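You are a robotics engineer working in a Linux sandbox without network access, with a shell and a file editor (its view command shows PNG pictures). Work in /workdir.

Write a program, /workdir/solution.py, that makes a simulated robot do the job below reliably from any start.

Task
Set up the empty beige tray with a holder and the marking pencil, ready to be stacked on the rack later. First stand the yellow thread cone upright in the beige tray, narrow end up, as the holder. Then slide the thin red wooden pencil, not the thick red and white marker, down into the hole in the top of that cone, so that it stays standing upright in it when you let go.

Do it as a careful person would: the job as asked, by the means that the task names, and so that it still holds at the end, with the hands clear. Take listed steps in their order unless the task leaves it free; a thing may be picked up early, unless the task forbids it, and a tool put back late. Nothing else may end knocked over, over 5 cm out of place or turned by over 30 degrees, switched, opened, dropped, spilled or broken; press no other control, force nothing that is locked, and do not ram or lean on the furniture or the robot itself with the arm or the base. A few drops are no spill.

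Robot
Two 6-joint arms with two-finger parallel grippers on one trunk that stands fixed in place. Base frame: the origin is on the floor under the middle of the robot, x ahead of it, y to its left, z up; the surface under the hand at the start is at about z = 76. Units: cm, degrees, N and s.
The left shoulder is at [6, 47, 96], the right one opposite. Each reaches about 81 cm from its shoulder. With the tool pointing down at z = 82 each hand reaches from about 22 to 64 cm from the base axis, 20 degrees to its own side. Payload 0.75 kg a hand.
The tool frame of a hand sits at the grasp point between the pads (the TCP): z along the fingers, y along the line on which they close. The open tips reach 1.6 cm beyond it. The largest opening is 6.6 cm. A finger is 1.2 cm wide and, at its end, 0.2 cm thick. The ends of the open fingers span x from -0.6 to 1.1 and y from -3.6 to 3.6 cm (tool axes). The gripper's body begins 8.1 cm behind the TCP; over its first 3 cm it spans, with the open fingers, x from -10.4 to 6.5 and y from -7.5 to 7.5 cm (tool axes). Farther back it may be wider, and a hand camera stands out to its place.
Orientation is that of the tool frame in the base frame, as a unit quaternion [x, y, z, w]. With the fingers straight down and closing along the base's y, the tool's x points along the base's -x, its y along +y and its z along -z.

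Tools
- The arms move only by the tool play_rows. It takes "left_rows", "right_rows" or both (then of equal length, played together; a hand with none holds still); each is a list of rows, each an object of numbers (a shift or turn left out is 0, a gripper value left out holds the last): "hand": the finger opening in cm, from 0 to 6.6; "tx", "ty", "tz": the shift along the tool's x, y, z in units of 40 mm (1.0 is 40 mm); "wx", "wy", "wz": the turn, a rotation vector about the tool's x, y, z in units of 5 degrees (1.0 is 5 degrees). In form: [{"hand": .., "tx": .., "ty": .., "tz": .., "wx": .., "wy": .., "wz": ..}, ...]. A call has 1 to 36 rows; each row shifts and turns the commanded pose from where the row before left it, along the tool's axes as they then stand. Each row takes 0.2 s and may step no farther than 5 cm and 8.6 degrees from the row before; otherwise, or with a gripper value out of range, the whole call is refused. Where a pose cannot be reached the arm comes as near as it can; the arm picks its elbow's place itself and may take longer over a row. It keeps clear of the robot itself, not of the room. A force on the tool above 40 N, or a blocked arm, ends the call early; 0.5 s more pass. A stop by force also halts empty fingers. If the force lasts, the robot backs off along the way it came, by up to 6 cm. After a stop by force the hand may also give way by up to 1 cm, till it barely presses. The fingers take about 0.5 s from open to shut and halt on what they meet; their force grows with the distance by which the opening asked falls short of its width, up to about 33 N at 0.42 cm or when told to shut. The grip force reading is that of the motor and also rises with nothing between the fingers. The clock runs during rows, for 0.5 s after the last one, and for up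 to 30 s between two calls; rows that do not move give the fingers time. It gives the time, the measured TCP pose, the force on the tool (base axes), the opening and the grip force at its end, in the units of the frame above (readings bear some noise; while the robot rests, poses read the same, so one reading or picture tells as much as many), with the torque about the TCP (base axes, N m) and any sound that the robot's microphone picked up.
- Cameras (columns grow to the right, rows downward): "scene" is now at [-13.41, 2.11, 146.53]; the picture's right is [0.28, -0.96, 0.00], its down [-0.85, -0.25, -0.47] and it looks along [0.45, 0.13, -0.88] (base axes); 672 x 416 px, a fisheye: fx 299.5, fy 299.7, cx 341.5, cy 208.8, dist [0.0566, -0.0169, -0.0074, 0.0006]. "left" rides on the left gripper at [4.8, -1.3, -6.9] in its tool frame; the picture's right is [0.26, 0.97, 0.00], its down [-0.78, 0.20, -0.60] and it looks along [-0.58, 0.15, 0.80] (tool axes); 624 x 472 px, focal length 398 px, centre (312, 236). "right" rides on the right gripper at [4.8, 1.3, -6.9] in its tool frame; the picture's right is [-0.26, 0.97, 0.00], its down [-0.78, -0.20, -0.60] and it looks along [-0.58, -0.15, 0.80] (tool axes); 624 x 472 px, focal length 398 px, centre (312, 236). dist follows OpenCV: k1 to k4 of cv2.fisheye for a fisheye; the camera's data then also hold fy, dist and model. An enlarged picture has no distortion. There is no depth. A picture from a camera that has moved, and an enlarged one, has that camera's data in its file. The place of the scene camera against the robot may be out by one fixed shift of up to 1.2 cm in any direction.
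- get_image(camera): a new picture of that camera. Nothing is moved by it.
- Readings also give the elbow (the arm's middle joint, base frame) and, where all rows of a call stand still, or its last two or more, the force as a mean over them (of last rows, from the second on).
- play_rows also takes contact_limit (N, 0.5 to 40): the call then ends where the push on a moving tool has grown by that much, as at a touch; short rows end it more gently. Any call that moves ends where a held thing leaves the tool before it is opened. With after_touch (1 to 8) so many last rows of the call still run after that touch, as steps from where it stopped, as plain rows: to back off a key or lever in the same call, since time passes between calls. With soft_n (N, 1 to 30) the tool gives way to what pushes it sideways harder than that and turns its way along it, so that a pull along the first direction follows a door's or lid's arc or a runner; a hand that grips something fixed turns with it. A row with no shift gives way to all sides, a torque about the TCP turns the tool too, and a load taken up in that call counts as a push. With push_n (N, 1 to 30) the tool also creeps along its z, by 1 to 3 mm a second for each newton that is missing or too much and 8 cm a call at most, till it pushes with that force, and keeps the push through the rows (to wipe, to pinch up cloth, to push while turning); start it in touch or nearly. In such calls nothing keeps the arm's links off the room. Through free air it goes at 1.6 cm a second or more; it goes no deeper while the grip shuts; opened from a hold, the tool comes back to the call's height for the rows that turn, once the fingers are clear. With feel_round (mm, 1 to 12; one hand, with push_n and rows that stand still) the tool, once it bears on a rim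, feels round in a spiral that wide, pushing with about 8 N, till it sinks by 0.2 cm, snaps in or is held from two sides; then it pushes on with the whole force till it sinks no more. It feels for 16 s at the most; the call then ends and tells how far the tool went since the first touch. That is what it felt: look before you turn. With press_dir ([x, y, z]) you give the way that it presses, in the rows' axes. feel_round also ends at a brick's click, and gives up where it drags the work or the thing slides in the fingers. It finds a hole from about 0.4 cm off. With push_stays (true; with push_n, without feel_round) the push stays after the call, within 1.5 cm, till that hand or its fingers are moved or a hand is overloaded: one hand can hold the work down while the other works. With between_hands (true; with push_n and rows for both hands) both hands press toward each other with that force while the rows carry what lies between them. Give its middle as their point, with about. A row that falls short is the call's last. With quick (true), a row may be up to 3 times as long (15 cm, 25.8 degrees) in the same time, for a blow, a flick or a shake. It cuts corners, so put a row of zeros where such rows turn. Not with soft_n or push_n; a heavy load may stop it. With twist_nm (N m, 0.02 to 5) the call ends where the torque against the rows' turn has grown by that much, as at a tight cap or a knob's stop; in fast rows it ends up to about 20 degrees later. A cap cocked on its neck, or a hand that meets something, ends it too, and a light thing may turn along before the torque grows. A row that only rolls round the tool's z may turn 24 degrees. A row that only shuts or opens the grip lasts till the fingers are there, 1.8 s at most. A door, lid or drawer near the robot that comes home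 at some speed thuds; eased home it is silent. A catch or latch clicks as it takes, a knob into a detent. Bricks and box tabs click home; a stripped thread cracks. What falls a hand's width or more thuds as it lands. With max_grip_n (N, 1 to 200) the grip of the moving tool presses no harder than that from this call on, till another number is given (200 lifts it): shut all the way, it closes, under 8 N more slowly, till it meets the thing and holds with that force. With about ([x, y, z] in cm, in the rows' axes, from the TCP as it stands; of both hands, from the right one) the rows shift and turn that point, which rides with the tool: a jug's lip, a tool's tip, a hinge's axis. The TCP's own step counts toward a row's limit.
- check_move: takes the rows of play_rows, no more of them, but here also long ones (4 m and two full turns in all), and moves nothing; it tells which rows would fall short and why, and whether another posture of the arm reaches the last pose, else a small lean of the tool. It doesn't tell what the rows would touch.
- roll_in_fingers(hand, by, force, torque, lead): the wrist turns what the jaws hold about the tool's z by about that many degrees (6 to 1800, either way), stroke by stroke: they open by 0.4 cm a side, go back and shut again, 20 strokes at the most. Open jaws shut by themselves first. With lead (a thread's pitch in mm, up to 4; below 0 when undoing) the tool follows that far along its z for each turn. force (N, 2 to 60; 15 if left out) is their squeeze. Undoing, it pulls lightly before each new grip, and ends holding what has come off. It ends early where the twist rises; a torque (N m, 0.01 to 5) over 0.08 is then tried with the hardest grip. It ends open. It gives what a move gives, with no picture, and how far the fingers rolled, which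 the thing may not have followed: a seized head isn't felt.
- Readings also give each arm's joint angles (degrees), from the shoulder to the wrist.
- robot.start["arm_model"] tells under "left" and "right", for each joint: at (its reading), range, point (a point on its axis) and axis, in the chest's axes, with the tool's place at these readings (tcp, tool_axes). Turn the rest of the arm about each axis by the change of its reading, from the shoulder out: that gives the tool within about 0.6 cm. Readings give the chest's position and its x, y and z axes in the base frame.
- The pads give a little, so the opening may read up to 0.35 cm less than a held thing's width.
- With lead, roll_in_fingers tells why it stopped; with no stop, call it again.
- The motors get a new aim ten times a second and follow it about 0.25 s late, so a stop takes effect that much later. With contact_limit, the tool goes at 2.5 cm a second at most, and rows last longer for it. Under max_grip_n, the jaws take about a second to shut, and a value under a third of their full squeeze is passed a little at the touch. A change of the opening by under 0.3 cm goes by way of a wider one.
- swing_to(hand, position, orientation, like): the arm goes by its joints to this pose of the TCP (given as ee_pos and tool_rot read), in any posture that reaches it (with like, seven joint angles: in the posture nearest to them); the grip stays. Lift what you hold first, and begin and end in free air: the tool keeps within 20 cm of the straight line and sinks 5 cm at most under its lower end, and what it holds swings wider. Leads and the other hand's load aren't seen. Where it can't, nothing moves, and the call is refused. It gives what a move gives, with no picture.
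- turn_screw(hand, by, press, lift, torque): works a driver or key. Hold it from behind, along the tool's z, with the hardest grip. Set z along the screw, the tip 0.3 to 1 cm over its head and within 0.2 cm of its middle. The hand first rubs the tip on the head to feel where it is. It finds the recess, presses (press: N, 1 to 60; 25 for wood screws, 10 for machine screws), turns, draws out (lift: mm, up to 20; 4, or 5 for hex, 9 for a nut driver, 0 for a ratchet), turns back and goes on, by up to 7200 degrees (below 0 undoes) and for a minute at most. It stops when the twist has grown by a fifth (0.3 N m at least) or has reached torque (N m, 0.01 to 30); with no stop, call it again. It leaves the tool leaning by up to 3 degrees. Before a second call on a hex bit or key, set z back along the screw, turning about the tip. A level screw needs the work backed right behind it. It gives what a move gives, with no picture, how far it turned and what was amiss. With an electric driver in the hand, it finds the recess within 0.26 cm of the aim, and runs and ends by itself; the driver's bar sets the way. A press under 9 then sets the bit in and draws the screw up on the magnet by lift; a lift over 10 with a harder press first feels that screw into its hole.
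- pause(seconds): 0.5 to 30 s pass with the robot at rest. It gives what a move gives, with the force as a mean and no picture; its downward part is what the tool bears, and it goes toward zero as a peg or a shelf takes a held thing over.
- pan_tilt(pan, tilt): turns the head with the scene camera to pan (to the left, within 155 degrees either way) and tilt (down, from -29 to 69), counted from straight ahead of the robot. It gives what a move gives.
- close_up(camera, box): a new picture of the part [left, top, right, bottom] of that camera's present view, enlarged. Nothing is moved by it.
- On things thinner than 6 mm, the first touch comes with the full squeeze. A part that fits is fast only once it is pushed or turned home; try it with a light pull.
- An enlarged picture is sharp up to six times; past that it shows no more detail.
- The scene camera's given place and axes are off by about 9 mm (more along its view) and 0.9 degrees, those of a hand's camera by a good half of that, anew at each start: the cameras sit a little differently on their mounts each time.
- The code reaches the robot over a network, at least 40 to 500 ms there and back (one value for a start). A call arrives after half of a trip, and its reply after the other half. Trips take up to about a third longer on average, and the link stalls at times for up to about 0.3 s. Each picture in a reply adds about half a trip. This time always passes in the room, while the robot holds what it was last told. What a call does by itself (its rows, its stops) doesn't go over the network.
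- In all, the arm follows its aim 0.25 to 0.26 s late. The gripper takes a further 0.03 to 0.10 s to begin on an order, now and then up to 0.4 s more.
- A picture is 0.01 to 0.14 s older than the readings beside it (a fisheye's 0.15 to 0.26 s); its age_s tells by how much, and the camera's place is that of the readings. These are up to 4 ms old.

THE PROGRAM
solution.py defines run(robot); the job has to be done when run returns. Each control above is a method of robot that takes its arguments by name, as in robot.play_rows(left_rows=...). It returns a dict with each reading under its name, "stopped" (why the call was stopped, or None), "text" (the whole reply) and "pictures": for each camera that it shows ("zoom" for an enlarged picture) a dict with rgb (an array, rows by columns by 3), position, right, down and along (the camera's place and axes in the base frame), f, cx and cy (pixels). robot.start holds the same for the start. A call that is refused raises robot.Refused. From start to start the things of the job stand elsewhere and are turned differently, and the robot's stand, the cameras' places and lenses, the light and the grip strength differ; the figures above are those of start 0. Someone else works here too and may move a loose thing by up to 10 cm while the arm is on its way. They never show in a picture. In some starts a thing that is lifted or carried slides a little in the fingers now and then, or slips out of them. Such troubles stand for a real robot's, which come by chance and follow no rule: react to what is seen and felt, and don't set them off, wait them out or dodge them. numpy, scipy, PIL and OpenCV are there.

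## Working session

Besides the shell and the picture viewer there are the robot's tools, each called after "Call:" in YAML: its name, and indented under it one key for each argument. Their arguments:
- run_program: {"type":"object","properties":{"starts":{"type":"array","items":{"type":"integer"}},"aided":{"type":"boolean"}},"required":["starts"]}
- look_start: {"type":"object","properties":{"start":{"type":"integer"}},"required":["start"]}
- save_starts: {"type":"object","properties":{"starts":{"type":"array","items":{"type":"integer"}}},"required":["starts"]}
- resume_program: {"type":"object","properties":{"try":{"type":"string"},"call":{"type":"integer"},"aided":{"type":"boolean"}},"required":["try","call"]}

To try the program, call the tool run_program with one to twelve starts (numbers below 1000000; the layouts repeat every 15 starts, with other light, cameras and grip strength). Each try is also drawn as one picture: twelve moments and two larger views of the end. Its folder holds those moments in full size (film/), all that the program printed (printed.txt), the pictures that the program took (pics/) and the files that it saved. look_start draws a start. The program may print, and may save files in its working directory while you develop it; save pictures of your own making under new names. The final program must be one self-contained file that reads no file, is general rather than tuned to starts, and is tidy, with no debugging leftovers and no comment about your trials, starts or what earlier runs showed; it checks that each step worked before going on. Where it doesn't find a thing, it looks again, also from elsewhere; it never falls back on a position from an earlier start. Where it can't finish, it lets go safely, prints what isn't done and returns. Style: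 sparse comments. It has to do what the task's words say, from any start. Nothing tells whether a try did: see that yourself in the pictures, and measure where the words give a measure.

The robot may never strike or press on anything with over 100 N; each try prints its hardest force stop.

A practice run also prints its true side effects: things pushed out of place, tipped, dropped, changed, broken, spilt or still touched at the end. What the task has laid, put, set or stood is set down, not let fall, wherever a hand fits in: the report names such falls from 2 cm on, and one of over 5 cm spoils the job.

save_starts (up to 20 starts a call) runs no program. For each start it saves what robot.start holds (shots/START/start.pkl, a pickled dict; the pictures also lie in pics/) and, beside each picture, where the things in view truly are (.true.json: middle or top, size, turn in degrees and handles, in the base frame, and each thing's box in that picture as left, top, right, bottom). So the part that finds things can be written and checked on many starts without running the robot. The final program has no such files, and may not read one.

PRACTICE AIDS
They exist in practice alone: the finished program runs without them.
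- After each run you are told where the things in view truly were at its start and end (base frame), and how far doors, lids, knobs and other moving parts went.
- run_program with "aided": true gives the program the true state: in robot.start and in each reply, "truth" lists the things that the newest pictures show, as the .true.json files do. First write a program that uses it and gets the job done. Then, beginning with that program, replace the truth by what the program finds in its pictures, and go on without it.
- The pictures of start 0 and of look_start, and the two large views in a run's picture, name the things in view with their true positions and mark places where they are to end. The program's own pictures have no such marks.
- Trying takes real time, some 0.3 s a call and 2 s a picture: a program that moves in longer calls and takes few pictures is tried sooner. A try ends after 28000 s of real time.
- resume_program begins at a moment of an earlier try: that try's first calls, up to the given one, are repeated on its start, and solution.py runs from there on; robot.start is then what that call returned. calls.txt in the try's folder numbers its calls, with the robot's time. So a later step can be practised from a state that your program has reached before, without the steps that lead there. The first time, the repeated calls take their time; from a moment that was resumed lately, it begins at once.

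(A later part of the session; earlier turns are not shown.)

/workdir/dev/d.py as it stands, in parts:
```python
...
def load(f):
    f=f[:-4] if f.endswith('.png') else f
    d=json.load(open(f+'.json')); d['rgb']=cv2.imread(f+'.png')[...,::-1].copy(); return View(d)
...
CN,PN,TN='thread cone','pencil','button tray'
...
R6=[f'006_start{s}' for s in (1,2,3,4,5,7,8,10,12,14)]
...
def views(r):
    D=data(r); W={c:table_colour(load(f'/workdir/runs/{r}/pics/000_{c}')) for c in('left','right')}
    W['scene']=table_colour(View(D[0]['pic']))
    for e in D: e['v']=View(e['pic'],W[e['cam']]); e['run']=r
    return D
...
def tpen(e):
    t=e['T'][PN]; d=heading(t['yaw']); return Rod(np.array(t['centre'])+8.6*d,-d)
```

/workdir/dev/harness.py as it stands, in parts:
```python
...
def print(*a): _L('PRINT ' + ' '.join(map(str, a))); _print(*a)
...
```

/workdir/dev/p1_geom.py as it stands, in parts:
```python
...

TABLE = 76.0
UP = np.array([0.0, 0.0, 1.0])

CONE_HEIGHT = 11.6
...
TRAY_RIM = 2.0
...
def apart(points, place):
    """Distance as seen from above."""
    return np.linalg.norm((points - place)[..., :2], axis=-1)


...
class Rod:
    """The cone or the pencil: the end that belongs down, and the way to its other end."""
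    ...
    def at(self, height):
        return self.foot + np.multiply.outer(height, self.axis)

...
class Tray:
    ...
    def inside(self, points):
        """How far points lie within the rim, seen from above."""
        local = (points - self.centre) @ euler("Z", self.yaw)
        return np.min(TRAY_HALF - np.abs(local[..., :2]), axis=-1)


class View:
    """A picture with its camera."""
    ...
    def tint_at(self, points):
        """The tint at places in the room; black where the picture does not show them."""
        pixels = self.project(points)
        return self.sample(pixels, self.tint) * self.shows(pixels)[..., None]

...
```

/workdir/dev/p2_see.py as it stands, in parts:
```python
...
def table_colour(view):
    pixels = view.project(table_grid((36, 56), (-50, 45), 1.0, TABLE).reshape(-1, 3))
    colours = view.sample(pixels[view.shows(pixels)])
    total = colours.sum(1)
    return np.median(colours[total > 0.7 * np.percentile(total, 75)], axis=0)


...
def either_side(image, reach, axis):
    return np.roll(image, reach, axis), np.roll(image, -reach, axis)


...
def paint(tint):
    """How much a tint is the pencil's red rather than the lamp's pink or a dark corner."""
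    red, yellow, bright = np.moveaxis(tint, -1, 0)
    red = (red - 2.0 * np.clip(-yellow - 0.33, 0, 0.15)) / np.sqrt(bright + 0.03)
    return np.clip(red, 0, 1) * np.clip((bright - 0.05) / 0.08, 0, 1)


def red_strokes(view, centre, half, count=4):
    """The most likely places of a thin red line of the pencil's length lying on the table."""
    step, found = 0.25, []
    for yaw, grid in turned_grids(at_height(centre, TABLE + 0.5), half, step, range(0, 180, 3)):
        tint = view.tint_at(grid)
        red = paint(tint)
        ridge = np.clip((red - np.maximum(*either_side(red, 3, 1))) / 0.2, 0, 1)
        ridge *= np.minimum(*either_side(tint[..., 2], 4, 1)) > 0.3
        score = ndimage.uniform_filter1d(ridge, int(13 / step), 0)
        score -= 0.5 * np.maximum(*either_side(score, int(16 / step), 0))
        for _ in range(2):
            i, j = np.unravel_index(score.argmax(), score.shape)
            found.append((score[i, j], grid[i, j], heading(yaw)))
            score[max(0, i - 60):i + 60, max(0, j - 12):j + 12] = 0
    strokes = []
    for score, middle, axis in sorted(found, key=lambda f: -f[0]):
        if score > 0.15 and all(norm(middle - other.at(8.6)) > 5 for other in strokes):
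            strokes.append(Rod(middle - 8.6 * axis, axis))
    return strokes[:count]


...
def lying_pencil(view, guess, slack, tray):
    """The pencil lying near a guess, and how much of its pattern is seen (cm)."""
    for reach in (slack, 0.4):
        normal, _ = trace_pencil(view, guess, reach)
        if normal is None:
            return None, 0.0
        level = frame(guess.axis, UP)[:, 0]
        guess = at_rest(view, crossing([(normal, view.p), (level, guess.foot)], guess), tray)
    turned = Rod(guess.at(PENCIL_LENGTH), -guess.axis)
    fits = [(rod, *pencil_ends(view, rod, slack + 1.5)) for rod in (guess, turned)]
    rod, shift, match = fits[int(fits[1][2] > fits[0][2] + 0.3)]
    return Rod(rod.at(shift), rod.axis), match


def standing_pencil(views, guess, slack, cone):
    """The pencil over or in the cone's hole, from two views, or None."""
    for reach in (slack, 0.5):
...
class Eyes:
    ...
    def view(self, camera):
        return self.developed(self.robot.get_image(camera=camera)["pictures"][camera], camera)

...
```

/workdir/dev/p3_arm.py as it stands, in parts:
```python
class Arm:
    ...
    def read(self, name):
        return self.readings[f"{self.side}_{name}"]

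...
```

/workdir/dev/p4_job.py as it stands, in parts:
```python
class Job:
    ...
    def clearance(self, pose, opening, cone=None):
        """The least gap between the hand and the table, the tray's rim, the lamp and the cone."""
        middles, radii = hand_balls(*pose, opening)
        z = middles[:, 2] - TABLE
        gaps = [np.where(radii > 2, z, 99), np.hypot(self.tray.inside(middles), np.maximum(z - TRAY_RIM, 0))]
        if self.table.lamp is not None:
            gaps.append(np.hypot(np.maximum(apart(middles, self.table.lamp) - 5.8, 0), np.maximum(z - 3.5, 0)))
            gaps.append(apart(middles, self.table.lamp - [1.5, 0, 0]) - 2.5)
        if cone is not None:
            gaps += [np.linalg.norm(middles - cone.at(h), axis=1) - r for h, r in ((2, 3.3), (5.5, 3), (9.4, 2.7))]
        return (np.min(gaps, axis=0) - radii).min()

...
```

View /tmp/a.png

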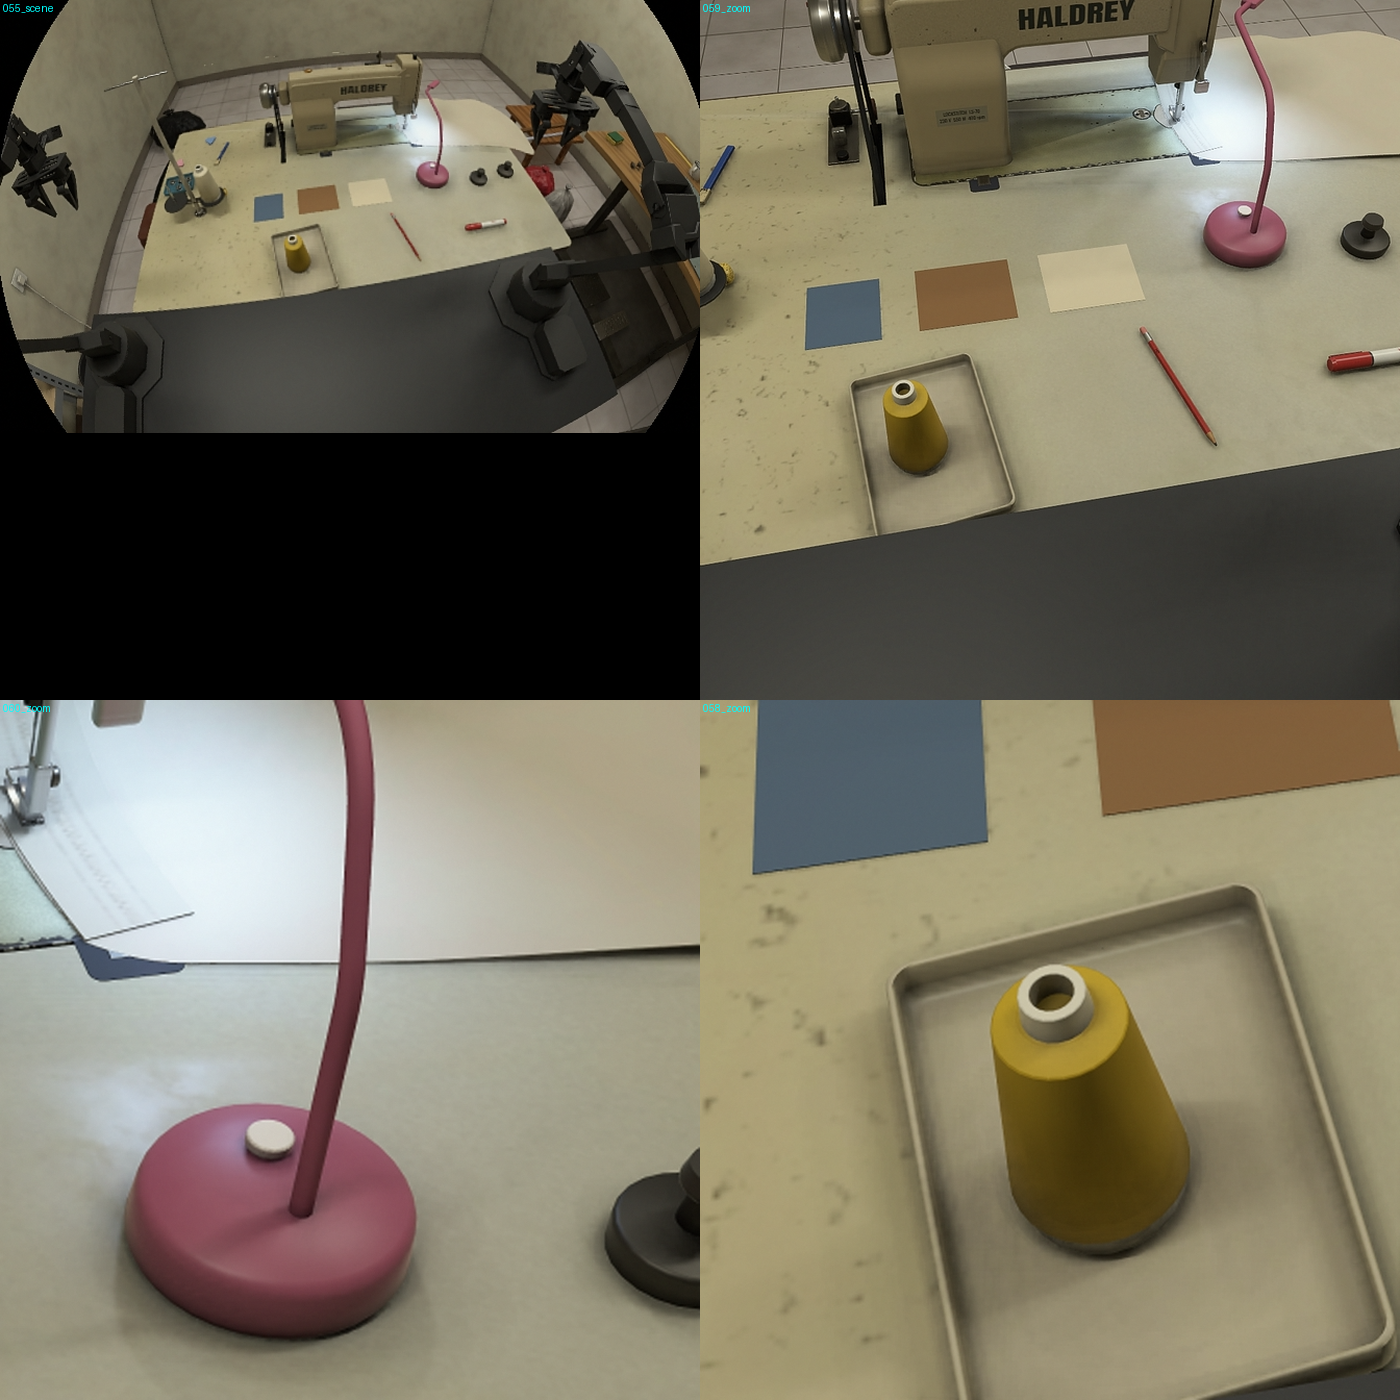

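```bash
cd /workdir && cat > /tmp/t.py <<'E'
exec(open('/workdir/dev/d.py').read())
def loadc(run,n,cam):
    W=table_colour(load(f'/workdir/runs/{run}/pics/005_scene')) if cam in('zoom','scene') else table_colour(load(f'/workdir/runs/{run}/pics/000_{cam}'))
    f=f'/workdir/runs/{run}/pics/{n:03d}_{cam}'
    d=json.load(open(f+'.json')); d['rgb']=cv2.imread(f+'.png')[...,::-1].copy(); return View(d,W)
tray=Tray(np.array([30.,50,76]),0)
for r in R6:
    D=views(r)
    e=[e for e in D if e['v'].fisheye is None and e['cam']=='scene'][0]
    v=e['v']
    pen=tpen(e)
    S=red_strokes(v,np.array([42,-12.,76]),38,6)
    print(r,v.size,pen.at(8.6))
    for s in S:
        rod,m=lying_pencil(v,s,2.5,tray)
        if rod is None: print('   none',s.at(8.6));continue
        t=v.tint_at(rod.at(np.linspace(2,14,30)))
        print('   ',rod.at(8.6),round(m,1),np.median(t,0), 'PEN' if apart(rod.at(8.6),pen.at(8.6))<4 else '')
E
./py /tmp/t.py
```

```text
006_start1 [672 672] [ 33.5 -24.2  76.4]
    [ 34.62 -23.65  76.4 ] 14.3 [0.87 0.01 0.77] PEN
    [ 66.23 -45.78  76.4 ] 14.3 [ 0.54 -0.28  0.59] 
    [ 70.86 -47.93  76.4 ] 14.3 [ 0.53 -0.31  0.67] 
    [ 59.4  -42.25  76.4 ] 7.4 [ 0.56 -0.28  0.58] 
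    [ 75.89 -50.01  76.4 ] 14.3 [ 0.52 -0.32  0.69] 
    [ 36.51 -23.22  76.4 ] 11.2 [0.86 0.01 0.77] PEN
006_start2 [672 672] [ 33.2 -23.3  76.4]
    [ 68.06 -49.49  76.4 ] 14.3 [ 0.54 -0.28  0.58] 
    [ 31.09 -25.56  76.4 ] 14.9 [0.88 0.05 0.65] PEN
    [22.67 12.72 76.4 ] 2.8 [0.26 0.08 0.1 ] 
    [ 22.12 -20.93  76.4 ] 1.4 [0.14 0.02 0.12] 
    [ 21.62 -47.79  76.4 ] 0.0 [ 0.08 -0.01  0.15] 
    [ 65.82 -48.3   76.4 ] 14.3 [ 0.55 -0.28  0.57] 
006_start3 [672 672] [ 52.  -20.4  76.4]
    [ 49.42 -18.64  76.4 ] 14.5 [0.85 0.03 0.71] PEN
    [ 78.07 -31.57  76.4 ] 14.3 [ 0.54 -0.28  0.56] 
    [31.1  21.29 76.4 ] 3.7 [0.19 0.02 0.13] 
    [ 32.02 -51.07  76.4 ] 6.2 [0.19 0.02 0.14] 
    [ 52.71 -17.    76.4 ] 7.8 [0.82 0.01 0.72] PEN
    [ 45.96 -20.37  76.4 ] 7.7 [0.83 0.02 0.72] 
006_start4 [672 672] [ 43.2 -33.6  76.4]
    [ 44.88 -34.34  76.4 ] 11.8 [ 0.51 -0.11  0.89] PEN
    [25.87 13.94 76.4 ] 4.2 [0.25 0.05 0.11] 
    [ 69.43 -51.33  76.4 ] 14.1 [ 0.53 -0.32  0.58] 
    [ 25.71 -24.13  76.4 ] 11.7 [0.17 0.01 0.12] 
    [ 25.51 -43.84  76.4 ] 0.5 [ 0.1  -0.04  0.14] 
    [25.93 20.01 76.4 ] 3.4 [0.21 0.04 0.11] 
006_start5 [672 672] [ 23.  -33.9  76.4]
    [ 61.67 -51.12  76.4 ] 14.3 [ 0.56 -0.31  0.61] 
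    [ 20.95 -33.99  76.4 ] 14.7 [1.27 0.12 0.63] PEN
    [ 64.16 -52.48  76.4 ] 14.3 [ 0.55 -0.32  0.65] 
    [ 70.26 -55.5   76.4 ] 14.3 [ 0.55 -0.33  0.71] 
    [ 30.49 -52.81  76.4 ] 2.1 [0.   0.   0.66] 
    [ 20.17 -39.66  76.4 ] 3.8 [0.79 0.03 0.63] 
006_start7 [672 672] [ 50.1 -31.8  76.4]
    [ 47.4  -30.91  76.4 ] 13.8 [ 0.73 -0.03  0.78] PEN
    [ 70.48 -49.33  76.4 ] 14.3 [ 0.5  -0.29  0.55] 
    [27.05 10.02 76.4 ] 0.1 [0.25 0.05 0.1 ] 
    [ 27.08 -18.28  76.4 ] 5.8 [ 0.16 -0.03  0.13] 
    [ 66.81 -47.37  76.4 ] 11.2 [ 0.53 -0.3   0.55] 
    [ 26.88 -48.31  76.4 ] 0.0 [ 0.09 -0.06  0.16] 
006_start8 [672 672] [ 39.7 -36.6  76.4]
    [ 64.75 -41.04  76.4 ] 14.3 [ 0.54 -0.29  0.56] 
    [ 67.52 -42.25  76.4 ] 14.3 [ 0.53 -0.3   0.59] 
    [ 40.6  -37.57  76.4 ] 14.2 [ 0.81 -0.01  0.79] PEN
    [ 72.73 -44.38  76.4 ] 14.3 [ 0.52 -0.32  0.67] 
    [ 60.62 -39.08  76.4 ] 11.0 [ 0.58 -0.28  0.55] 
    [ 43.33 -38.96  76.4 ] 10.2 [ 0.81 -0.01  0.79] 
006_start10 [672 672] [ 39.5 -41.9  76.4]
    [21.69  7.12 76.4 ] 3.9 [0.21 0.03 0.11] 
    [ 66.46 -47.06  76.4 ] 14.3 [ 0.53 -0.3   0.58] 
    [ 36.62 -42.95  76.4 ] 14.6 [1.03 0.06 0.62] PEN
    [ 21.57 -15.55  76.4 ] 1.6 [ 0.13 -0.01  0.13] 
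    [ 70.08 -48.76  76.4 ] 14.3 [ 0.52 -0.32  0.63] 
    [21.81 19.93 76.4 ] 1.7 [0.16 0.   0.13] 
006_start12 [672 672] [ 33.1 -33.6  76.4]
    [ 71.36 -44.47  76.4 ] 14.3 [ 0.46 -0.27  0.55] 
    [24.64 12.77 76.4 ] 0.0 [0.2  0.06 0.11] 
    [ 24.85 -20.35  76.4 ] 0.0 [ 0.11 -0.03  0.14] 
    [ 33.44 -32.49  76.4 ] 1.2 [ 0.07 -0.06  0.65] PEN
    [ 24.94 -51.    76.4 ] 0.0 [ 0.06 -0.04  0.17] 
    [ 68.85 -43.32  76.4 ] 14.3 [ 0.49 -0.25  0.55] 
006_start14 [672 672] [ 45.3 -21.1  76.4]
    [ 42.37 -18.78  76.4 ] 14.6 [ 0.68 -0.01  0.71] PEN
    [ 75.66 -33.36  76.4 ] 14.3 [ 0.42 -0.3   0.7 ] 
    [ 66.21 -30.63  76.4 ] 14.3 [ 0.5  -0.26  0.56] 
    [21.32 -7.48 76.4 ] 0.4 [0.15 0.02 0.11] 
    [ 22.2  -45.44  76.4 ] 2.0 [0.11 0.   0.16] 
    [ 22.44 -50.62  76.4 ] 1.7 [0. 0. 0.] 
```

```bash
cd /workdir && cat > /tmp/t.py <<'E'
exec(open('/workdir/dev/d.py').read())
tray=Tray(np.array([30.,50,76]),0)
for r in R6:
    D=views(r)
    out=[]
    for e in D:
        v=e['v']
        if v.fisheye is not None or PN not in e['T']: continue
        pen=tpen(e)
        if e['T'][PN]['tilt']>5: continue
        rod,m=lying_pencil(v,pen,4,tray)
        if rod is None or m<5: continue
        t=v.tint_at(rod.at(np.linspace(2,14,30))); t=t[t[:,2]>0.2]
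        t=np.median(t,0)
        out.append(f"{e['cam'][0]}{m:.0f}:{t[0]:.2f},{t[1]:.2f}")
    print(r,' '.join(out))
E
./py /tmp/t.py
```

```text
006_start1 s14:0.87,0.01 s13:0.93,-0.00 s14:0.87,0.01 s15:0.93,-0.01 r7:1.02,0.03 r6:1.13,0.09 r8:1.25,0.18
006_start2 s15:0.88,0.05 s15:0.89,0.06 s15:0.89,0.07 r8:0.51,-0.09
006_start3 s15:0.85,0.03 s15:0.86,0.02 s15:0.88,0.01 r7:0.94,-0.02 r6:1.04,0.05
006_start4 s12:0.51,-0.11 r11:1.11,0.07 s14:0.53,-0.13 s12:0.51,-0.11 s15:0.52,-0.13 r8:0.99,-0.02 r5:1.04,-0.02
006_start5 s15:1.27,0.12 s15:1.29,0.16 s15:1.49,0.25 r5:0.88,-0.03
006_start7 s14:0.73,-0.03 r12:1.04,0.02 s14:0.73,-0.03 s15:0.85,-0.06 r7:1.06,-0.02 r6:1.14,-0.01
006_start8 s14:0.81,-0.01 r9:0.87,-0.01 s8:0.77,-0.01 s8:0.84,-0.05 r7:1.08,-0.01 r5:1.17,0.03 r8:1.20,0.05
006_start10 s15:1.03,0.06 r15:0.88,-0.02 s6:1.15,0.07 s15:1.05,0.07 s15:1.11,0.07 r7:0.94,-0.03 r5:1.04,-0.00
006_start12 s15:0.52,-0.01 r6:1.01,0.01 r6:1.11,0.02 l5:0.60,-0.13 l13:0.74,-0.06 l13:0.73,-0.05 l13:0.74,-0.06 l13:0.74,-0.06 l13:0.72,-0.06 l11:0.73,-0.07
006_start14 s15:0.68,-0.01 s10:0.75,-0.00 s15:0.69,-0.01 s15:0.74,-0.00 r10:1.08,0.04 r7:1.13,0.04
```

```bash
cd /workdir && python3 - <<'E'
import re
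p='dev/p2_see.py'; s=open(p).read()
s=s.replace('''def red_strokes(view''','''def pinkish(tint):
    return tint[..., 1] < -0.38 * tint[..., 0]


def red_strokes(view''')
s=s.replace('''        ridge *= np.minimum(*either_side(tint[..., 2], 4, 1)) > 0.3
''','''        ridge *= (np.minimum(*either_side(tint[..., 2], 4, 1)) > 0.3) & ~pinkish(tint) & (grid[..., 0] < FAR_LIMIT)
''')
s=s.replace('''    rod, shift, match = fits[int(fits[1][2] > fits[0][2] + 0.3)]
    return Rod(rod.at(shift), rod.axis), match
''','''    rod, shift, match = fits[int(fits[1][2] > fits[0][2] + 0.3)]
    tint = view.tint_at(rod.at(shift + np.linspace(2, 14, 30)))
    if np.sum(pinkish(tint) & (paint(tint) > 0.3)) > 0.6 * np.sum(paint(tint) > 0.3):
        return None, 0.0
    return Rod(rod.at(shift), rod.axis), match
''')
open(p,'w').write(s)
p='dev/p1_geom.py'; s=open(p).read()
s=s.replace('TABLE = 76.0\n','TABLE = 76.0\nFAR_LIMIT = 72.0\n')
open(p,'w').write(s)
p='dev/p4_job.py'; s=open(p).read()
s=s.replace('''        gaps = [np.where(radii > 2, z, 99), np.hypot(self.tray.inside(middles), np.maximum(z - TRAY_RIM, 0))]
''','''        gaps = [np.where(radii > 2, z, 99), np.hypot(self.tray.inside(middles), np.maximum(z - TRAY_RIM, 0)),
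                FAR_LIMIT - middles[:, 0]]
''')
s=s.replace('''            gaps.append(apart(middles, self.table.lamp - [1.5, 0, 0]) - 2.5)
''','''            gaps += [apart(middles, self.table.lamp + [x, 0, 0]) - 2.5 for x in (-1.5, 2, 6, 10, 14)]
''')
open(p,'w').write(s)
E
cat > /tmp/t.py <<'E'
exec(open('/workdir/dev/d.py').read())
tray=Tray(np.array([30.,50,76]),0)
for r in R6:
    D=views(r)
    e=[e for e in D if e['v'].fisheye is None and e['cam']=='scene'][0]
    v=e['v']
    pen=tpen(e)
    S=red_strokes(v,np.array([42,-12.,76]),38,4)
    o=[]
    for s in S:
        rod,m=lying_pencil(v,s,2.5,tray)
        o.append('none' if rod is None else f"{rod.at(8.6)[:2].round()} {m:.1f}"+('P' if apart(rod.at(8.6),pen.at(8.6))<4 else ''))
    print(r,o)
E
./py /tmp/t.py; ./build
```

```text
006_start1 ['[ 35. -24.] 14.3P', '[ 37. -23.] 11.2P', '[ 33. -48.] -0.5', '[ 29. -25.] 5.7']
006_start2 ['[ 31. -26.] 14.9P', '[23. 13.] 2.8', '[ 22. -21.] 1.4', '[ 22. -48.] 0.0']
006_start3 ['[ 49. -19.] 14.5P', '[31. 21.] 3.7', '[ 32. -51.] 6.2', 'none']
006_start4 ['[26. 14.] 4.2', '[ 45. -34.] 11.8P', '[ 26. -27.] 11.5', '[26. 20.] 3.4']
006_start5 ['[ 21. -34.] 14.7P', '[ 30. -53.] 2.1', 'none', '[ 20. -40.] 3.8']
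006_start7 ['[ 47. -31.] 13.8P', '[27. 10.] 0.1', '[ 27. -20.] 5.5', '[27. 26.] 0.0']
006_start8 ['[ 41. -38.] 14.2P', '[ 43. -39.] 10.2', '[ 33. -52.] -0.0', '[ 37. -36.] 7.2P']
006_start10 ['[22.  7.] 3.9', '[ 37. -43.] 14.6P', '[ 22. -16.] 1.6', '[22. 23.] 1.6']
006_start12 ['[25. 13.] 0.0', '[ 25. -20.] 0.0', '[ 25. -51.] 0.0', '[ 33. -32.] 1.2P']
006_start14 ['[ 42. -19.] 14.6P', '[21. -7.] 0.4', '[ 22. -48.] 1.3', '[21. 19.] 4.6']
1301 solution.py
```

```bash
cd /workdir && python3 - <<'E'
p='dev/p2_see.py'; s=open(p).read()
s=s.replace('''def pinkish(tint):
    return tint[..., 1] < -0.38 * tint[..., 0]
''','''def pure_red(tint):
    return (tint[..., 1] > -0.38 * tint[..., 0]) & (tint[..., 2] > 0.25)
''')
s=s.replace("& ~pinkish(tint) &","& pure_red(tint) &")
s=s.replace("if np.sum(pinkish(tint) & (paint(tint) > 0.3)) > 0.6 * np.sum(paint(tint) > 0.3):","if np.sum(pure_red(tint) & (paint(tint) > 0.3)) < 0.4 * np.sum(paint(tint) > 0.3):")
open(p,'w').write(s)
E
./py /tmp/t.py; ./build
```

```text
006_start1 ['[ 35. -24.] 14.3P', '[ 37. -23.] 11.2P', '[ 33. -48.] -0.5', '[ 29. -25.] 5.7']
006_start2 ['[ 31. -26.] 14.9P', 'none', '[ 36. -56.] -9.4', '[ 34. -21.] 3.3P']
006_start3 ['[ 49. -19.] 14.5P', 'none', 'none', '[ 45. -21.] 5.5']
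006_start4 ['[ 45. -34.] 11.8P', '[ 45. -34.] 11.8P', 'none', 'none']
006_start5 ['[ 21. -34.] 14.7P', '[ 30. -53.] 2.1', 'none', '[ 20. -40.] 3.8']
006_start7 ['[ 47. -31.] 13.8P', 'none', '[ 45. -31.] 11.0', '[ 50. -31.] 10.0P']
006_start8 ['[ 41. -38.] 14.2P', '[ 43. -39.] 10.2', '[ 33. -52.] -0.0', '[ 37. -36.] 7.2P']
006_start10 ['[ 37. -43.] 14.6P', '[ 38. -42.] 11.2P', '[ 34. -45.] 9.0', 'none']
006_start12 ['[ 33. -32.] 1.2P', '[ 41. -63.] 3.3', 'none']
006_start14 ['[ 42. -19.] 14.6P', '[ 42. -17.] 12.0', '[ 51. -66.] 12.7', 'none']
1301 solution.py
```

Call:
run_program:
  starts: [1,2,5,12,4,7]
  aided: true

```text
start 1: the program ran to its end; ended at 158 s after 114 calls; force stops 0; side effects: none; picture: runs/010_start1/film.png
truly, at the start (base frame, cm): thread cone middle [30.9, -13.5, 81.8], turned 169.0 degrees; button tray middle [30.2, 4.0, 77.0], turned 7.0 degrees; pencil middle [33.5, -24.2, 76.4], turned -167.0 degrees; lamp gooseneck middle [62.8, -40.7, 92.3], turned to 0.2 degrees (shut 0.0, open -30.0); thread cone middle [53.0, 29.0, 88.2], turned 90.0 degrees; lamp button middle [56.1, -39.5, 79.7], slid to -0.0 (shut 0.0, open 0.2); marker pen middle [32.5, -48.8, 76.9], turned 90.0 degrees; gooseneck lamp middle [54.5, -39.5, 77.7], turned 90.0 degrees; pattern weight middle [51.0, -55.0, 78.2], turned 90.0 degrees; flat screwdriver middle [58.8, 35.0, 77.2], turned 92.0 degrees; pocket piece middle [51.5, -18.0, 76.0]; full bobbin middle [65.3, 45.0, 76.8], turned 90.0 degrees; empty bobbin middle [65.3, 41.8, 76.8], turned 90.0 degrees; presser foot lifter middle [75.7, -38.5, 87.8], turned to -0.0 degrees (shut 0.0, open 70.0); bobbin tray middle [67.0, 45.0, 76.8], turned 94.0 degrees; empty bobbin middle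 [68.7, 48.2, 76.8], turned 90.0 degrees
truly, at the end (base frame, cm): thread cone middle [29.7, 4.9, 82.2], turned -180.0 degrees; button tray middle [30.1, 4.0, 77.0], turned 7.0 degrees; pencil middle [29.7, 4.7, 85.0], turned 111.0 degrees; marker pen middle [32.5, -48.8, 76.9], turned 90.0 degrees; thread cone middle [53.0, 29.0, 88.2], turned 90.0 degrees; lamp gooseneck middle [62.8, -40.7, 92.3], turned to 0.2 degrees (shut 0.0, open -30.0); pattern weight middle [51.0, -55.0, 78.2], turned 90.0 degrees; lamp button middle [56.1, -39.5, 79.7], slid to -0.0 (shut 0.0, open 0.2); gooseneck lamp middle [54.5, -39.5, 77.7], turned 90.0 degrees
truly, parts that move: lamp gooseneck turns from 0 (shut) to -30 (open) degrees: 0.2 at the start, 0.2 to 0.2 on the way, 0.2 at the end; lamp button slides from 0 (shut) to 2 (open) mm: -0 at the start, -0 to -0 on the way, -0 at the end; presser foot lifter turns from 0 (shut) to 70 (open) degrees: -0 at the start, -0 to -0 on the way, -0 at the end
Done: the cone stands in the tray and the pencil stands in the cone.

start 2: the program ran to its end; ended at 189 s after 114 calls; force stops 0; side effects: none; picture: runs/010_start2/film.png
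truly, at the start (base frame, cm): thread cone middle [34.8, -1.6, 81.8], turned 99.0 degrees; button tray middle [40.2, 10.8, 77.0], turned -177.0 degrees; pencil middle [33.2, -23.3, 76.4], turned -121.0 degrees; pocket piece middle [56.5, -18.0, 76.0]; test swatch middle [56.0, 13.0, 76.0]; marker pen middle [37.5, -45.7, 76.9], turned 90.0 degrees; pocket facing middle [56.5, -2.0, 76.0]; thread cone middle [58.0, 29.0, 88.2], turned 90.0 degrees; table drawer middle [42.7, -4.0, 66.2], slid to 0.0 (shut 0.0, open 22.0)
truly, at the end (base frame, cm): thread cone middle [40.5, 10.8, 82.2], turned 100.0 degrees; button tray middle [40.2, 10.8, 77.0], turned -177.0 degrees; pencil middle [40.3, 10.8, 85.0], turned -140.0 degrees; marker pen middle [37.5, -45.7, 76.9], turned 90.0 degrees; thread cone middle [58.0, 29.0, 88.2], turned 90.0 degrees; pattern weight middle [56.0, -55.0, 78.2], turned 90.0 degrees
truly, parts that move: table drawer slides from 0 (shut) to 220 (open) mm: 0 at the start, 0 to 0 on the way, 0 at the end; lamp gooseneck turns from 0 (shut) to -30 (open) degrees: 0.2 at the start, 0.2 to 0.2 on the way, 0.2 at the end
Done: the cone stands in the tray and the pencil stands in the cone.

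start 5: the program ran to its end; ended at 638 s after 414 calls; force stops 0; side effects: none; picture: runs/010_start5/film.png
truly, at the start (base frame, cm): thread cone middle [26.5, -15.8, 81.8], turned 59.0 degrees; button tray middle [31.1, 4.0, 77.0], turned 76.0 degrees; pencil middle [23.0, -33.9, 76.4], turned 82.0 degrees; thread cone middle [53.0, 24.0, 88.2], turned 90.0 degrees; full bobbin middle [65.3, 40.0, 76.8], turned 90.0 degrees; empty bobbin middle [65.3, 36.8, 76.8], turned 90.0 degrees; bobbin tray middle [67.0, 40.0, 76.8], turned 94.0 degrees; empty bobbin middle [68.7, 43.2, 76.8], turned 90.0 degrees; full bobbin middle [68.7, 40.0, 76.8], turned 90.0 degrees; full bobbin middle [68.7, 36.8, 76.8], turned 90.0 degrees
truly, at the end (base frame, cm): thread cone middle [29.8, 3.8, 82.2], turned -138.0 degrees; button tray middle [30.4, 2.7, 77.0], turned 76.0 degrees; pencil middle [29.9, 3.8, 85.0], turned 145.0 degrees; marker pen middle [32.5, -52.8, 76.9], turned 90.0 degrees; lamp gooseneck middle [62.8, -45.7, 92.3], turned to 0.2 degrees (shut 0.0, open -30.0); pattern weight middle [51.0, -60.0, 78.2], turned 90.0 degrees; lamp button middle [56.1, -44.5, 79.7], slid to -0.0 (shut 0.0, open 0.2); thread cone middle [53.0, 24.0, 88.2], turned 90.0 degrees; gooseneck lamp middle [54.5, -44.5, 77.7], turned 90.0 degrees
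truly, parts that move: lamp gooseneck turns from 0 (shut) to -30 (open) degrees: 0.2 at the start, 0.2 to 0.2 on the way, 0.2 at the end; lamp button slides from 0 (shut) to 2 (open) mm: -0 at the start, -0 to -0 on the way, -0 at the end; presser foot lifter turns from 0 (shut) to 70 (open) degrees: -0 at the start, -0 to -0 on the way, -0 at the end
Setback: the cone has left the fingers
Setback: the right arm was stopped: stopped in row 7 (right hand): the held thing left the tool; the commanded pose is now the measured one
Setback: the fingers did not close on the pencil
Setback: the fingers did not close on the pencil
Setback: the fingers did not close on the pencil
Setback: the fingers did not close on the pencil
Setback: the fingers did not close on the pencil
Setback: the fingers did not close on the pencil
Setback: the fingers did not close on the pencil
Setback: the fingers did not close on the pencil
Setback: the fingers did not close on the pencil
Setback: the fingers did not close on the pencil
Done: the cone stands in the tray and the pencil stands in the cone.

start 12: the program ran to its end; ended at 193 s after 124 calls; force stops 0; side effects: none; picture: runs/010_start12/film.png
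truly, at the start (base frame, cm): thread cone middle [48.2, -38.3, 81.8], turned -4.0 degrees; button tray middle [34.3, -7.7, 77.0], turned 160.0 degrees; pencil middle [33.1, -33.6, 76.4], turned -63.0 degrees; thread cone middle [58.0, 29.0, 88.2], turned 90.0 degrees; marker pen middle [37.5, -65.1, 76.9], turned 90.0 degrees; lamp gooseneck middle [67.8, -40.7, 92.3], turned to 0.2 degrees (shut 0.0, open -30.0); pattern weight middle [56.0, -55.0, 78.2], turned 90.0 degrees; lamp button middle [61.1, -39.5, 79.7], slid to -0.0 (shut 0.0, open 0.2); gooseneck lamp middle [59.5, -39.5, 77.7], turned 90.0 degrees; flat screwdriver middle [63.8, 35.0, 77.2], turned 92.0 degrees; full bobbin middle [70.3, 45.0, 76.8], turned 90.0 degrees; empty bobbin middle [70.3, 41.8, 76.8], turned 90.0 degrees; pattern weight middle [58.0, -67.0, 78.2], turned 90.0 degrees
truly, at the end (base frame, cm): thread cone middle [34.5, -6.2, 82.2], turned 48.0 degrees; button tray middle [34.3, -7.6, 77.0], turned 160.0 degrees; pencil middle [34.6, -6.0, 85.0], turned -90.0 degrees; marker pen middle [37.5, -65.1, 76.9], turned 90.0 degrees; thread cone middle [58.0, 29.0, 88.2], turned 90.0 degrees
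truly, parts that move: lamp gooseneck turns from 0 (shut) to -30 (open) degrees: 0.2 at the start, 0.2 to 0.2 on the way, 0.2 at the end; lamp button slides from 0 (shut) to 2 (open) mm: -0 at the start, -0 to -0 on the way, -0 at the end; presser foot lifter turns from 0 (shut) to 70 (open) degrees: -0 at the start, -0 to -0 on the way, -0 at the end; table drawer slides from 0 (shut) to 220 (open) mm: 0 at the start, 0 to 0 on the way, 0 at the end; needle bar slides from 0 (shut) to 31 (open) mm: 0 at the start, 0 to 0 on the way, 0 at the end; presser foot slides from -1 (shut) to 11 (open) mm: 0.1 at the start, 0.1 to 0.1 on the way, 0.1 at the end
Setback: the cone has been moved
Setback: the cone has slid in the fingers
Done: the cone stands in the tray and the pencil stands in the cone.

start 4: the program ran to its end; ended at 225 s after 149 calls; force stops 0; side effects: none; picture: runs/010_start4/film.png
truly, at the start (base frame, cm): thread cone middle [40.0, -21.8, 81.8], turned -114.0 degrees; button tray middle [34.3, -2.8, 77.0], turned 140.0 degrees; pencil middle [43.2, -33.6, 76.4], turned 151.0 degrees; lamp gooseneck middle [67.8, -45.7, 92.3], turned to 0.2 degrees (shut 0.0, open -30.0); thread cone middle [58.0, 24.0, 88.2], turned 90.0 degrees; lamp button middle [61.1, -44.5, 79.7], slid to -0.0 (shut 0.0, open 0.2); gooseneck lamp middle [59.5, -44.5, 77.7], turned 90.0 degrees; pocket piece middle [56.5, -23.0, 76.0]; marker pen middle [37.5, -61.3, 76.9], turned 90.0 degrees
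truly, at the end (base frame, cm): thread cone middle [34.9, -2.8, 82.2], turned -101.0 degrees; button tray middle [34.4, -2.7, 77.0], turned 140.0 degrees; pencil middle [34.8, -2.9, 85.0], turned 15.0 degrees; marker pen middle [37.5, -61.3, 76.9], turned 90.0 degrees; lamp gooseneck middle [67.8, -45.7, 92.3], turned to 0.2 degrees (shut 0.0, open -30.0)
truly, parts that move: lamp gooseneck turns from 0 (shut) to -30 (open) degrees: 0.2 at the start, 0.2 to 0.2 on the way, 0.2 at the end; lamp button slides from 0 (shut) to 2 (open) mm: -0 at the start, -0 to -0 on the way, -0 at the end; table drawer slides from 0 (shut) to 220 (open) mm: 0 at the start, 0 to 0 on the way, 0 at the end; presser foot lifter turns from 0 (shut) to 70 (open) degrees: -0 at the start, -0 to -0 on the way, -0 at the end; presser foot slides from -1 (shut) to 11 (open) mm: 0.1 at the start, 0.1 to 0.1 on the way, 0.1 at the end; needle bar slides from 0 (shut) to 31 (open) mm: 0 at the start, 0 to 0 on the way, 0 at the end; lamp head turns from 0 (shut) to 40 (open) degrees: 0 at the start, 0 to 0 on the way, 0 at the end
Setback: the cone has slid in the fingers
Setback: the cone has been moved
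Done: the cone stands in the tray and the pencil stands in the cone.

start 7: the program ran to its end; ended at 200 s after 133 calls; force stops 0; side effects: none; picture: runs/010_start7/film.png
truly, at the start (base frame, cm): thread cone middle [40.5, -5.2, 81.8], turned 18.0 degrees; button tray middle [41.9, 14.3, 77.0], turned 88.0 degrees; pencil middle [50.1, -31.8, 76.4], turned 178.0 degrees; thread cone middle [63.0, 24.0, 88.2], turned 90.0 degrees; test swatch middle [61.0, 8.0, 76.0]
truly, at the end (base frame, cm): thread cone middle [43.0, 13.7, 82.2], turned 29.0 degrees; button tray middle [41.9, 14.3, 77.0], turned 88.0 degrees; pencil middle [43.0, 13.8, 85.0], turned -133.0 degrees; marker pen middle [42.5, -48.3, 76.9], turned 90.0 degrees
truly, parts that move: table drawer slides from 0 (shut) to 220 (open) mm: 0 at the start, 0 to 0 on the way, 0 at the end; lamp button slides from 0 (shut) to 2 (open) mm: -0 at the start, -0 to -0 on the way, -0 at the end; lamp gooseneck turns from 0 (shut) to -30 (open) degrees: 0.2 at the start, 0.2 to 0.2 on the way, 0.2 at the end; handwheel turns from 0 (shut) to 360 (open) degrees: 0 at the start, 0 to 0 on the way, 0 at the end; presser foot lifter turns from 0 (shut) to 70 (open) degrees: -0 at the start, -0 to -0 on the way, -0 at the end; lamp head turns from 0 (shut) to 40 (open) degrees: 0 at the start, 0 to 0 on the way, 0 at the end; presser foot slides from -1 (shut) to 11 (open) mm: 0.1 at the start, 0.1 to 0.1 on the way, 0.1 at the end
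Setback: the cone has been moved
Done: the cone stands in the tray and the pencil stands in the cone.
```

```bash
cd /workdir && ./lg 010_start5 0 150 | cut -c1-200
```

```text
 0 0.0 survey()
 1 3.9 T thread cone ([26.5, -15.8, 81.8], 59.0, 0)
 1 3.9 T button tray ([31.1, 4.0, 77.0], 76.0, 0)
 1 3.9 T pencil ([23.0, -33.9, 76.4], 82.0, 0)
 6 7.8 find_cone -> Rod([24.03 -15.72 76.22],[0. 0. 1.],tilt 0.0)
 7 7.8 find_cone -> Rod([24.18 -15.82 76.22],[0. 0. 1.],tilt 0.0)
 8 7.8 find_tray -> (Tray([28.2 3.7 76.],78),0.98)
 9 7.8 ? right hand would fall short: row 14, 15, 16, 17, 18, 19, 20, 21, 22, 27, 28, 29, 30, 31, 32, 35 (row 14: the arm can't take that pose from this posture; short by
 10 7.8 take_cone(Grasp(right,h7.4,side[0.5 0.86 0.],p150,f0.0,roll0.0))
 14 18.3 find_cone -> Rod([24.2 -15.81 76.22],[0. 0. 1.],tilt 0.0)
 15 18.3 track_cone -> Rod([25.77 -15.36 75.98],[0.05 -0.01 1.],tilt 2.8)
 15 18.3 calibrate([1.92 0.38 -0.24])
 18 21.9 track_cone -> Rod([25.93 -15.41 76.09],[0.04 -0. 1.],tilt 2.5)
 20 24.2 track_cone -> Rod([26.27 -15.65 76.09],[0.03 -0.01 1.],tilt 1.7)
 22 26.5 track_cone -> Rod([26.5 -15.91 76.09],[0.02 -0.01 1.],tilt 1.1)
 23 29.0 T thread cone ([26.2, -15.7, 81.8], 59.0, 0)
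 23 29.0 carry_cone(Rod([30.13 4.09 76.4],[0. 0. 1.],tilt 0.0))
 24 30.9 T thread cone ([26.1, -16.3, 84.1], 59.0, 1)
 25 32.4 T thread cone ([26.6, -16.1, 81.9], 57.0, 1)
 25 32.4 held_cone()
 26 32.4 track_cone -> None
 26 32.4 PRINT Setback: the cone has left the fingers
 26 32.4 let_go()
 26 32.4 clear_spot(right)
 26 32.4 clear_spot -> [36.42 -29.12 76.]
 26 32.4 carry_cone(Rod([36.42 -29.12 76.],[0. 0. 1.],tilt 0.0))
 27 33.8 held_cone()
 28 33.8 track_cone -> None
 30 38.5 survey()
 34 43.9 find_cone -> Rod([26.29 -15.5 76.22],[0. 0. 1.],tilt 0.0)
 35 43.9 find_tray -> (Tray([30.1 4.1 76.],78),0.99)
 36 43.9 take_cone(Grasp(right,h7.4,side[0.54 0.84 0.],p135,f0.0,roll0.0))
 40 53.7 find_cone -> Rod([26.29 -15.52 76.23],[0. 0. 1.],tilt 0.0)
 41 53.7 track_cone -> Rod([26.53 -15.76 76.18],[0.05 -0.02 1.],tilt 3.0)
 41 53.7 calibrate([0.61 -0.37 -0.06])
 43 56.1 track_cone -> Rod([26.41 -15.66 76.3],[0.04 -0.01 1.],tilt 2.7)
 46 59.5 track_cone -> Rod([26.63 -15.91 76.25],[0.04 -0.01 1.],tilt 2.1)
 48 61.8 track_cone -> Rod([26.72 -15.99 76.17],[0.02 -0.02 1.],tilt 1.5)
 49 64.3 T thread cone ([26.7, -15.8, 81.8], 57.0, 0)
 49 64.3 carry_cone(Rod([30.74 3.72 76.4],[0. 0. 1.],tilt 0.0))
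 50 66.2 T thread cone ([26.6, -16.3, 84.1], 57.0, 1)
 51 67.5 T thread cone ([26.8, -15.9, 85.5], 57.0, 1)
 51 67.5 held_cone()
 52 67.5 track_cone -> Rod([26.64 -15.87 79.78],[0.01 -0.03 1.],tilt 1.9)
 52 67.5 held_cone -> 0.00
 53 70.0 T thread cone ([28.0, -10.9, 86.9], 59.0, 3)
 54 73.0 T thread cone ([27.6, -15.4, 78.4], -22.0, 96)
 54 73.0 > r n7 p[29.02, -5.82, 87.78] F[0.9, -0.5, -1.4] w1.77 q[61, 13, 0, 125, 1, -4, -2] stopped in row 7 (right hand): the held thing left the tool; the commanded po
 54 73.0 PRINT Setback: the right arm was stopped: stopped in row 7 (right hand): the held thing left the tool; the commanded pose is now the measured one
 54 73.0 let_go()
 56 77.4 survey()
 61 84.8 find_cone -> Rod([28.56 -9.52 79.3],[-0.21 -0.98 0.01],tilt 89.6)
 62 84.8 find_tray -> (Tray([30.7 3.7 76.],78),0.99)
 63 84.8 ? right hand would fall short: row 20, 21, 22, 23 (row 20: the arm can't take that pose from this posture; short by 1.2 cm and 5.0 degrees; another posture of th
 64 84.8 take_cone(Grasp(right,h6.8,side[0. 0. -1.],p115,f0,roll159))
 70 101.6 find_cone -> Rod([28.5 -9.65 79.3],[-0.19 -0.98 -0.02],tilt 91.2)
 71 101.6 track_cone -> Rod([29.41 -8.8 79.83],[-0.2 -0.97 -0.17],tilt 99.6)
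 71 101.6 calibrate([0.83 0.96 -0.46])
 74 105.9 track_cone -> Rod([29.34 -8.78 79.93],[-0.2 -0.96 -0.18],tilt 100.4)
 76 108.2 track_cone -> Rod([29.43 -9.21 79.79],[-0.21 -0.96 -0.18],tilt 100.1)
 78 110.4 track_cone -> Rod([29.46 -9.61 79.54],[-0.21 -0.96 -0.16],tilt 99.2)
 79 112.7 carry_cone(Rod([31.57 4.69 76.4],[0. 0. 1.],tilt 0.0))
 80 114.6 T thread cone ([27.3, -16.1, 80.7], -20.0, 95)
 81 115.7 T thread cone ([27.8, -15.6, 82.0], -23.0, 97)
 81 115.7 held_cone()
 82 115.7 track_cone -> Rod([29.4 -9.56 83.42],[-0.21 -0.96 -0.18],tilt 100.6)
 82 115.7 held_cone -> 1.29
 83 117.0 held_cone()
 84 117.0 track_cone -> Rod([29.45 -9.56 83.49],[-0.21 -0.96 -0.19],tilt 100.7)
 84 117.0 held_cone -> 0.00
 85 120.2 T thread cone ([29.8, -11.6, 81.5], -62.0, 135)
 86 121.5 T thread cone ([29.5, -11.5, 81.3], -61.0, 133)
 87 122.9 T thread cone ([28.5, -13.1, 79.6], -54.0, 108)
 88 125.0 T thread cone ([28.7, -10.4, 80.0], -73.0, 101)
 89 127.1 T thread cone ([29.6, -7.4, 82.0], -120.0, 90)
 90 129.2 T thread cone ([30.1, -3.9, 83.4], -139.0, 74)
 91 131.5 T thread cone ([30.5, -0.6, 84.9], -143.0, 55)
 92 133.6 T thread cone ([30.8, 2.8, 85.4], -143.0, 34)
 93 135.7 T thread cone ([31.2, 6.3, 85.1], -140.0, 16)
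 94 136.6 T thread cone ([31.1, 6.5, 84.9], -140.0, 16)
 94 136.6 held_cone()
 95 136.6 track_cone -> Rod([31.17 4.36 79.44],[0.14 0.24 0.96],tilt 15.9)
 95 136.6 held_cone -> 0.00
 95 136.6 follow_tray(Rod([31.57 4.69 76.4],[0. 0. 1.],tilt 0.0))
 96 136.6 find_tray -> (Tray([31.6 4.7 76.],75),0.43)
 96 136.6 lower_cone()
 97 139.9 T thread cone ([31.0, 6.6, 82.7], -140.0, 15)
 98 142.0 release(6.60)
 99 143.5 T thread cone ([30.5, 5.3, 82.2], -139.0, 0)
100 146.0 T thread cone ([29.8, 3.8, 82.2], -138.0, 0)
100 146.0 T button tray ([30.4, 2.7, 77.0], 76.0, 0)
100 146.0 survey()
105 155.5 find_cone -> Rod([30.84 4.72 76.21],[0. 0. 1.],tilt 0.0)
106 155.5 find_tray -> (Tray([31.1 3.5 76.],78),0.92)
107 155.5 holds_pencil -> False
109 155.5 lying_pencil -> (Rod([25.44 -24.65 76.4],[-0.14 -0.99 -0.],tilt 90.0),14.80)
109 155.5 plan_pencil(Rod([30.84 4.72 76.21],[0. 0. 1.],tilt 0.0))
110 155.5 ? right hand would fall short: row 35, 36 (row 35: the arm would meet the robot's body; short by 1.0 cm and 1.0 degrees; no clear posture reaches the last pose 
111 155.5 ? right hand would fall short: row 34, 35, 36 (row 34: the arm would meet the robot's body; short by 0.6 cm and 0.0 degrees; no clear posture reaches the last p
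112 155.5 ? right hand would fall short: row 32, 33, 34, 35, 36 (row 32: the arm would meet the robot's body; short by 0.5 cm and 0.0 degrees; no clear posture reaches th
113 155.5 plan_pencil -> Grasp(right,h14.2,side[0. 0. -1.],p75,f0,roll125)
113 155.5 take_pencil(Grasp(right,h14.2,side[0. 0. -1.],p75,f0,roll125))
116 170.4 lying_pencil -> (Rod([23.94 -22.92 76.4],[-0.19 -0.98 0.],tilt 90.0),6.90)
119 174.5 lying_pencil -> (Rod([24.49 -23.88 76.4],[-0.21 -0.98 0.],tilt 90.0),5.57)
120 176.0 > r n2 p[21.47, -36.73, 80.2] F[-0.1, 2.7, 7.6] w2.58 q[43, 3, 0, 147, -13, 42, 154] SHORT 
121 176.9 > r n1 p[21.45, -36.75, 80.18] F[0.2, 3.8, 8.2] w2.58 q[43, 3, 0, 147, -13, 42, 154] SHORT 
122 177.8 > r n1 p[21.43, -36.78, 80.17] F[1.0, 2.7, 7.8] w2.58 q[43, 3, 0, 147, -13, 42, 154] SHORT 
123 177.8 lying_pencil -> (Rod([24.53 -23.93 76.4],[-0.21 -0.98 0.],tilt 90.0),5.52)
124 179.1 > r n2 p[21.39, -36.84, 80.16] F[-0.2, 2.2, 6.4] w2.58 q[43, 3, 0, 148, -13, 42, 154] SHORT 
125 180.0 > r n2 p[21.38, -36.86, 80.15] F[0.0, 1.9, 6.7] w2.58 q[43, 3, 0, 148, -13, 42, 154] SHORT 
126 180.9 > r n2 p[21.36, -36.88, 80.14] F[0.5, 1.5, 6.2] w2.58 q[43, 3, 0, 148, -13, 42, 154] SHORT 
127 181.8 > r n7 {'push_n': 2.5} p[21.35, -36.89, 80.14] F[0.3, 1.4, 5.4] w2.58 q[43, 3, 0, 148, -13, 42, 154] SHORT 
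129 184.2 PRINT Setback: the fingers did not close on the pencil
129 184.2 let_go()
131 188.6 survey()
135 198.0 find_cone -> Rod([30.84 4.72 76.21],[0. 0. 1.],tilt 0.0)
136 198.0 find_tray -> (Tray([31.1 3.5 76.],78),0.91)
137 198.0 holds_pencil -> False
139 198.0 lying_pencil -> (Rod([25.46 -24.62 76.4],[-0.14 -0.99 -0.],tilt 90.0),14.86)
139 198.0 plan_pencil(Rod([30.84 4.72 76.21],[0. 0. 1.],tilt 0.0))
140 198.0 plan_pencil -> Grasp(right,h14.2,side[0. 0. -1.],p90,f0,roll123)
140 198.0 take_pencil(Grasp(right,h14.2,side[0. 0. -1.],p90,f0,roll123))
143 210.3 lying_pencil -> (Rod([24.47 -23.38 76.4],[-0.19 -0.98 0.],tilt 90.0),6.73)
146 214.5 lying_pencil -> (Rod([25.02 -24.45 76.4],[-0.21 -0.98 0.],tilt 90.0),6.34)
148 216.2 lying_pencil -> (Rod([25.18 -24.63 76.4],[-0.21 -0.98 0.],tilt 90.0),5.66)
150 218.5 > r n7 {'push_n': 2.5} p[22.24, -38.48, 78.39] F[0.7, 3.0, 8.5] w2.59 q[28, 1, 0, 156, 0, 23, 130] SHORT 
```

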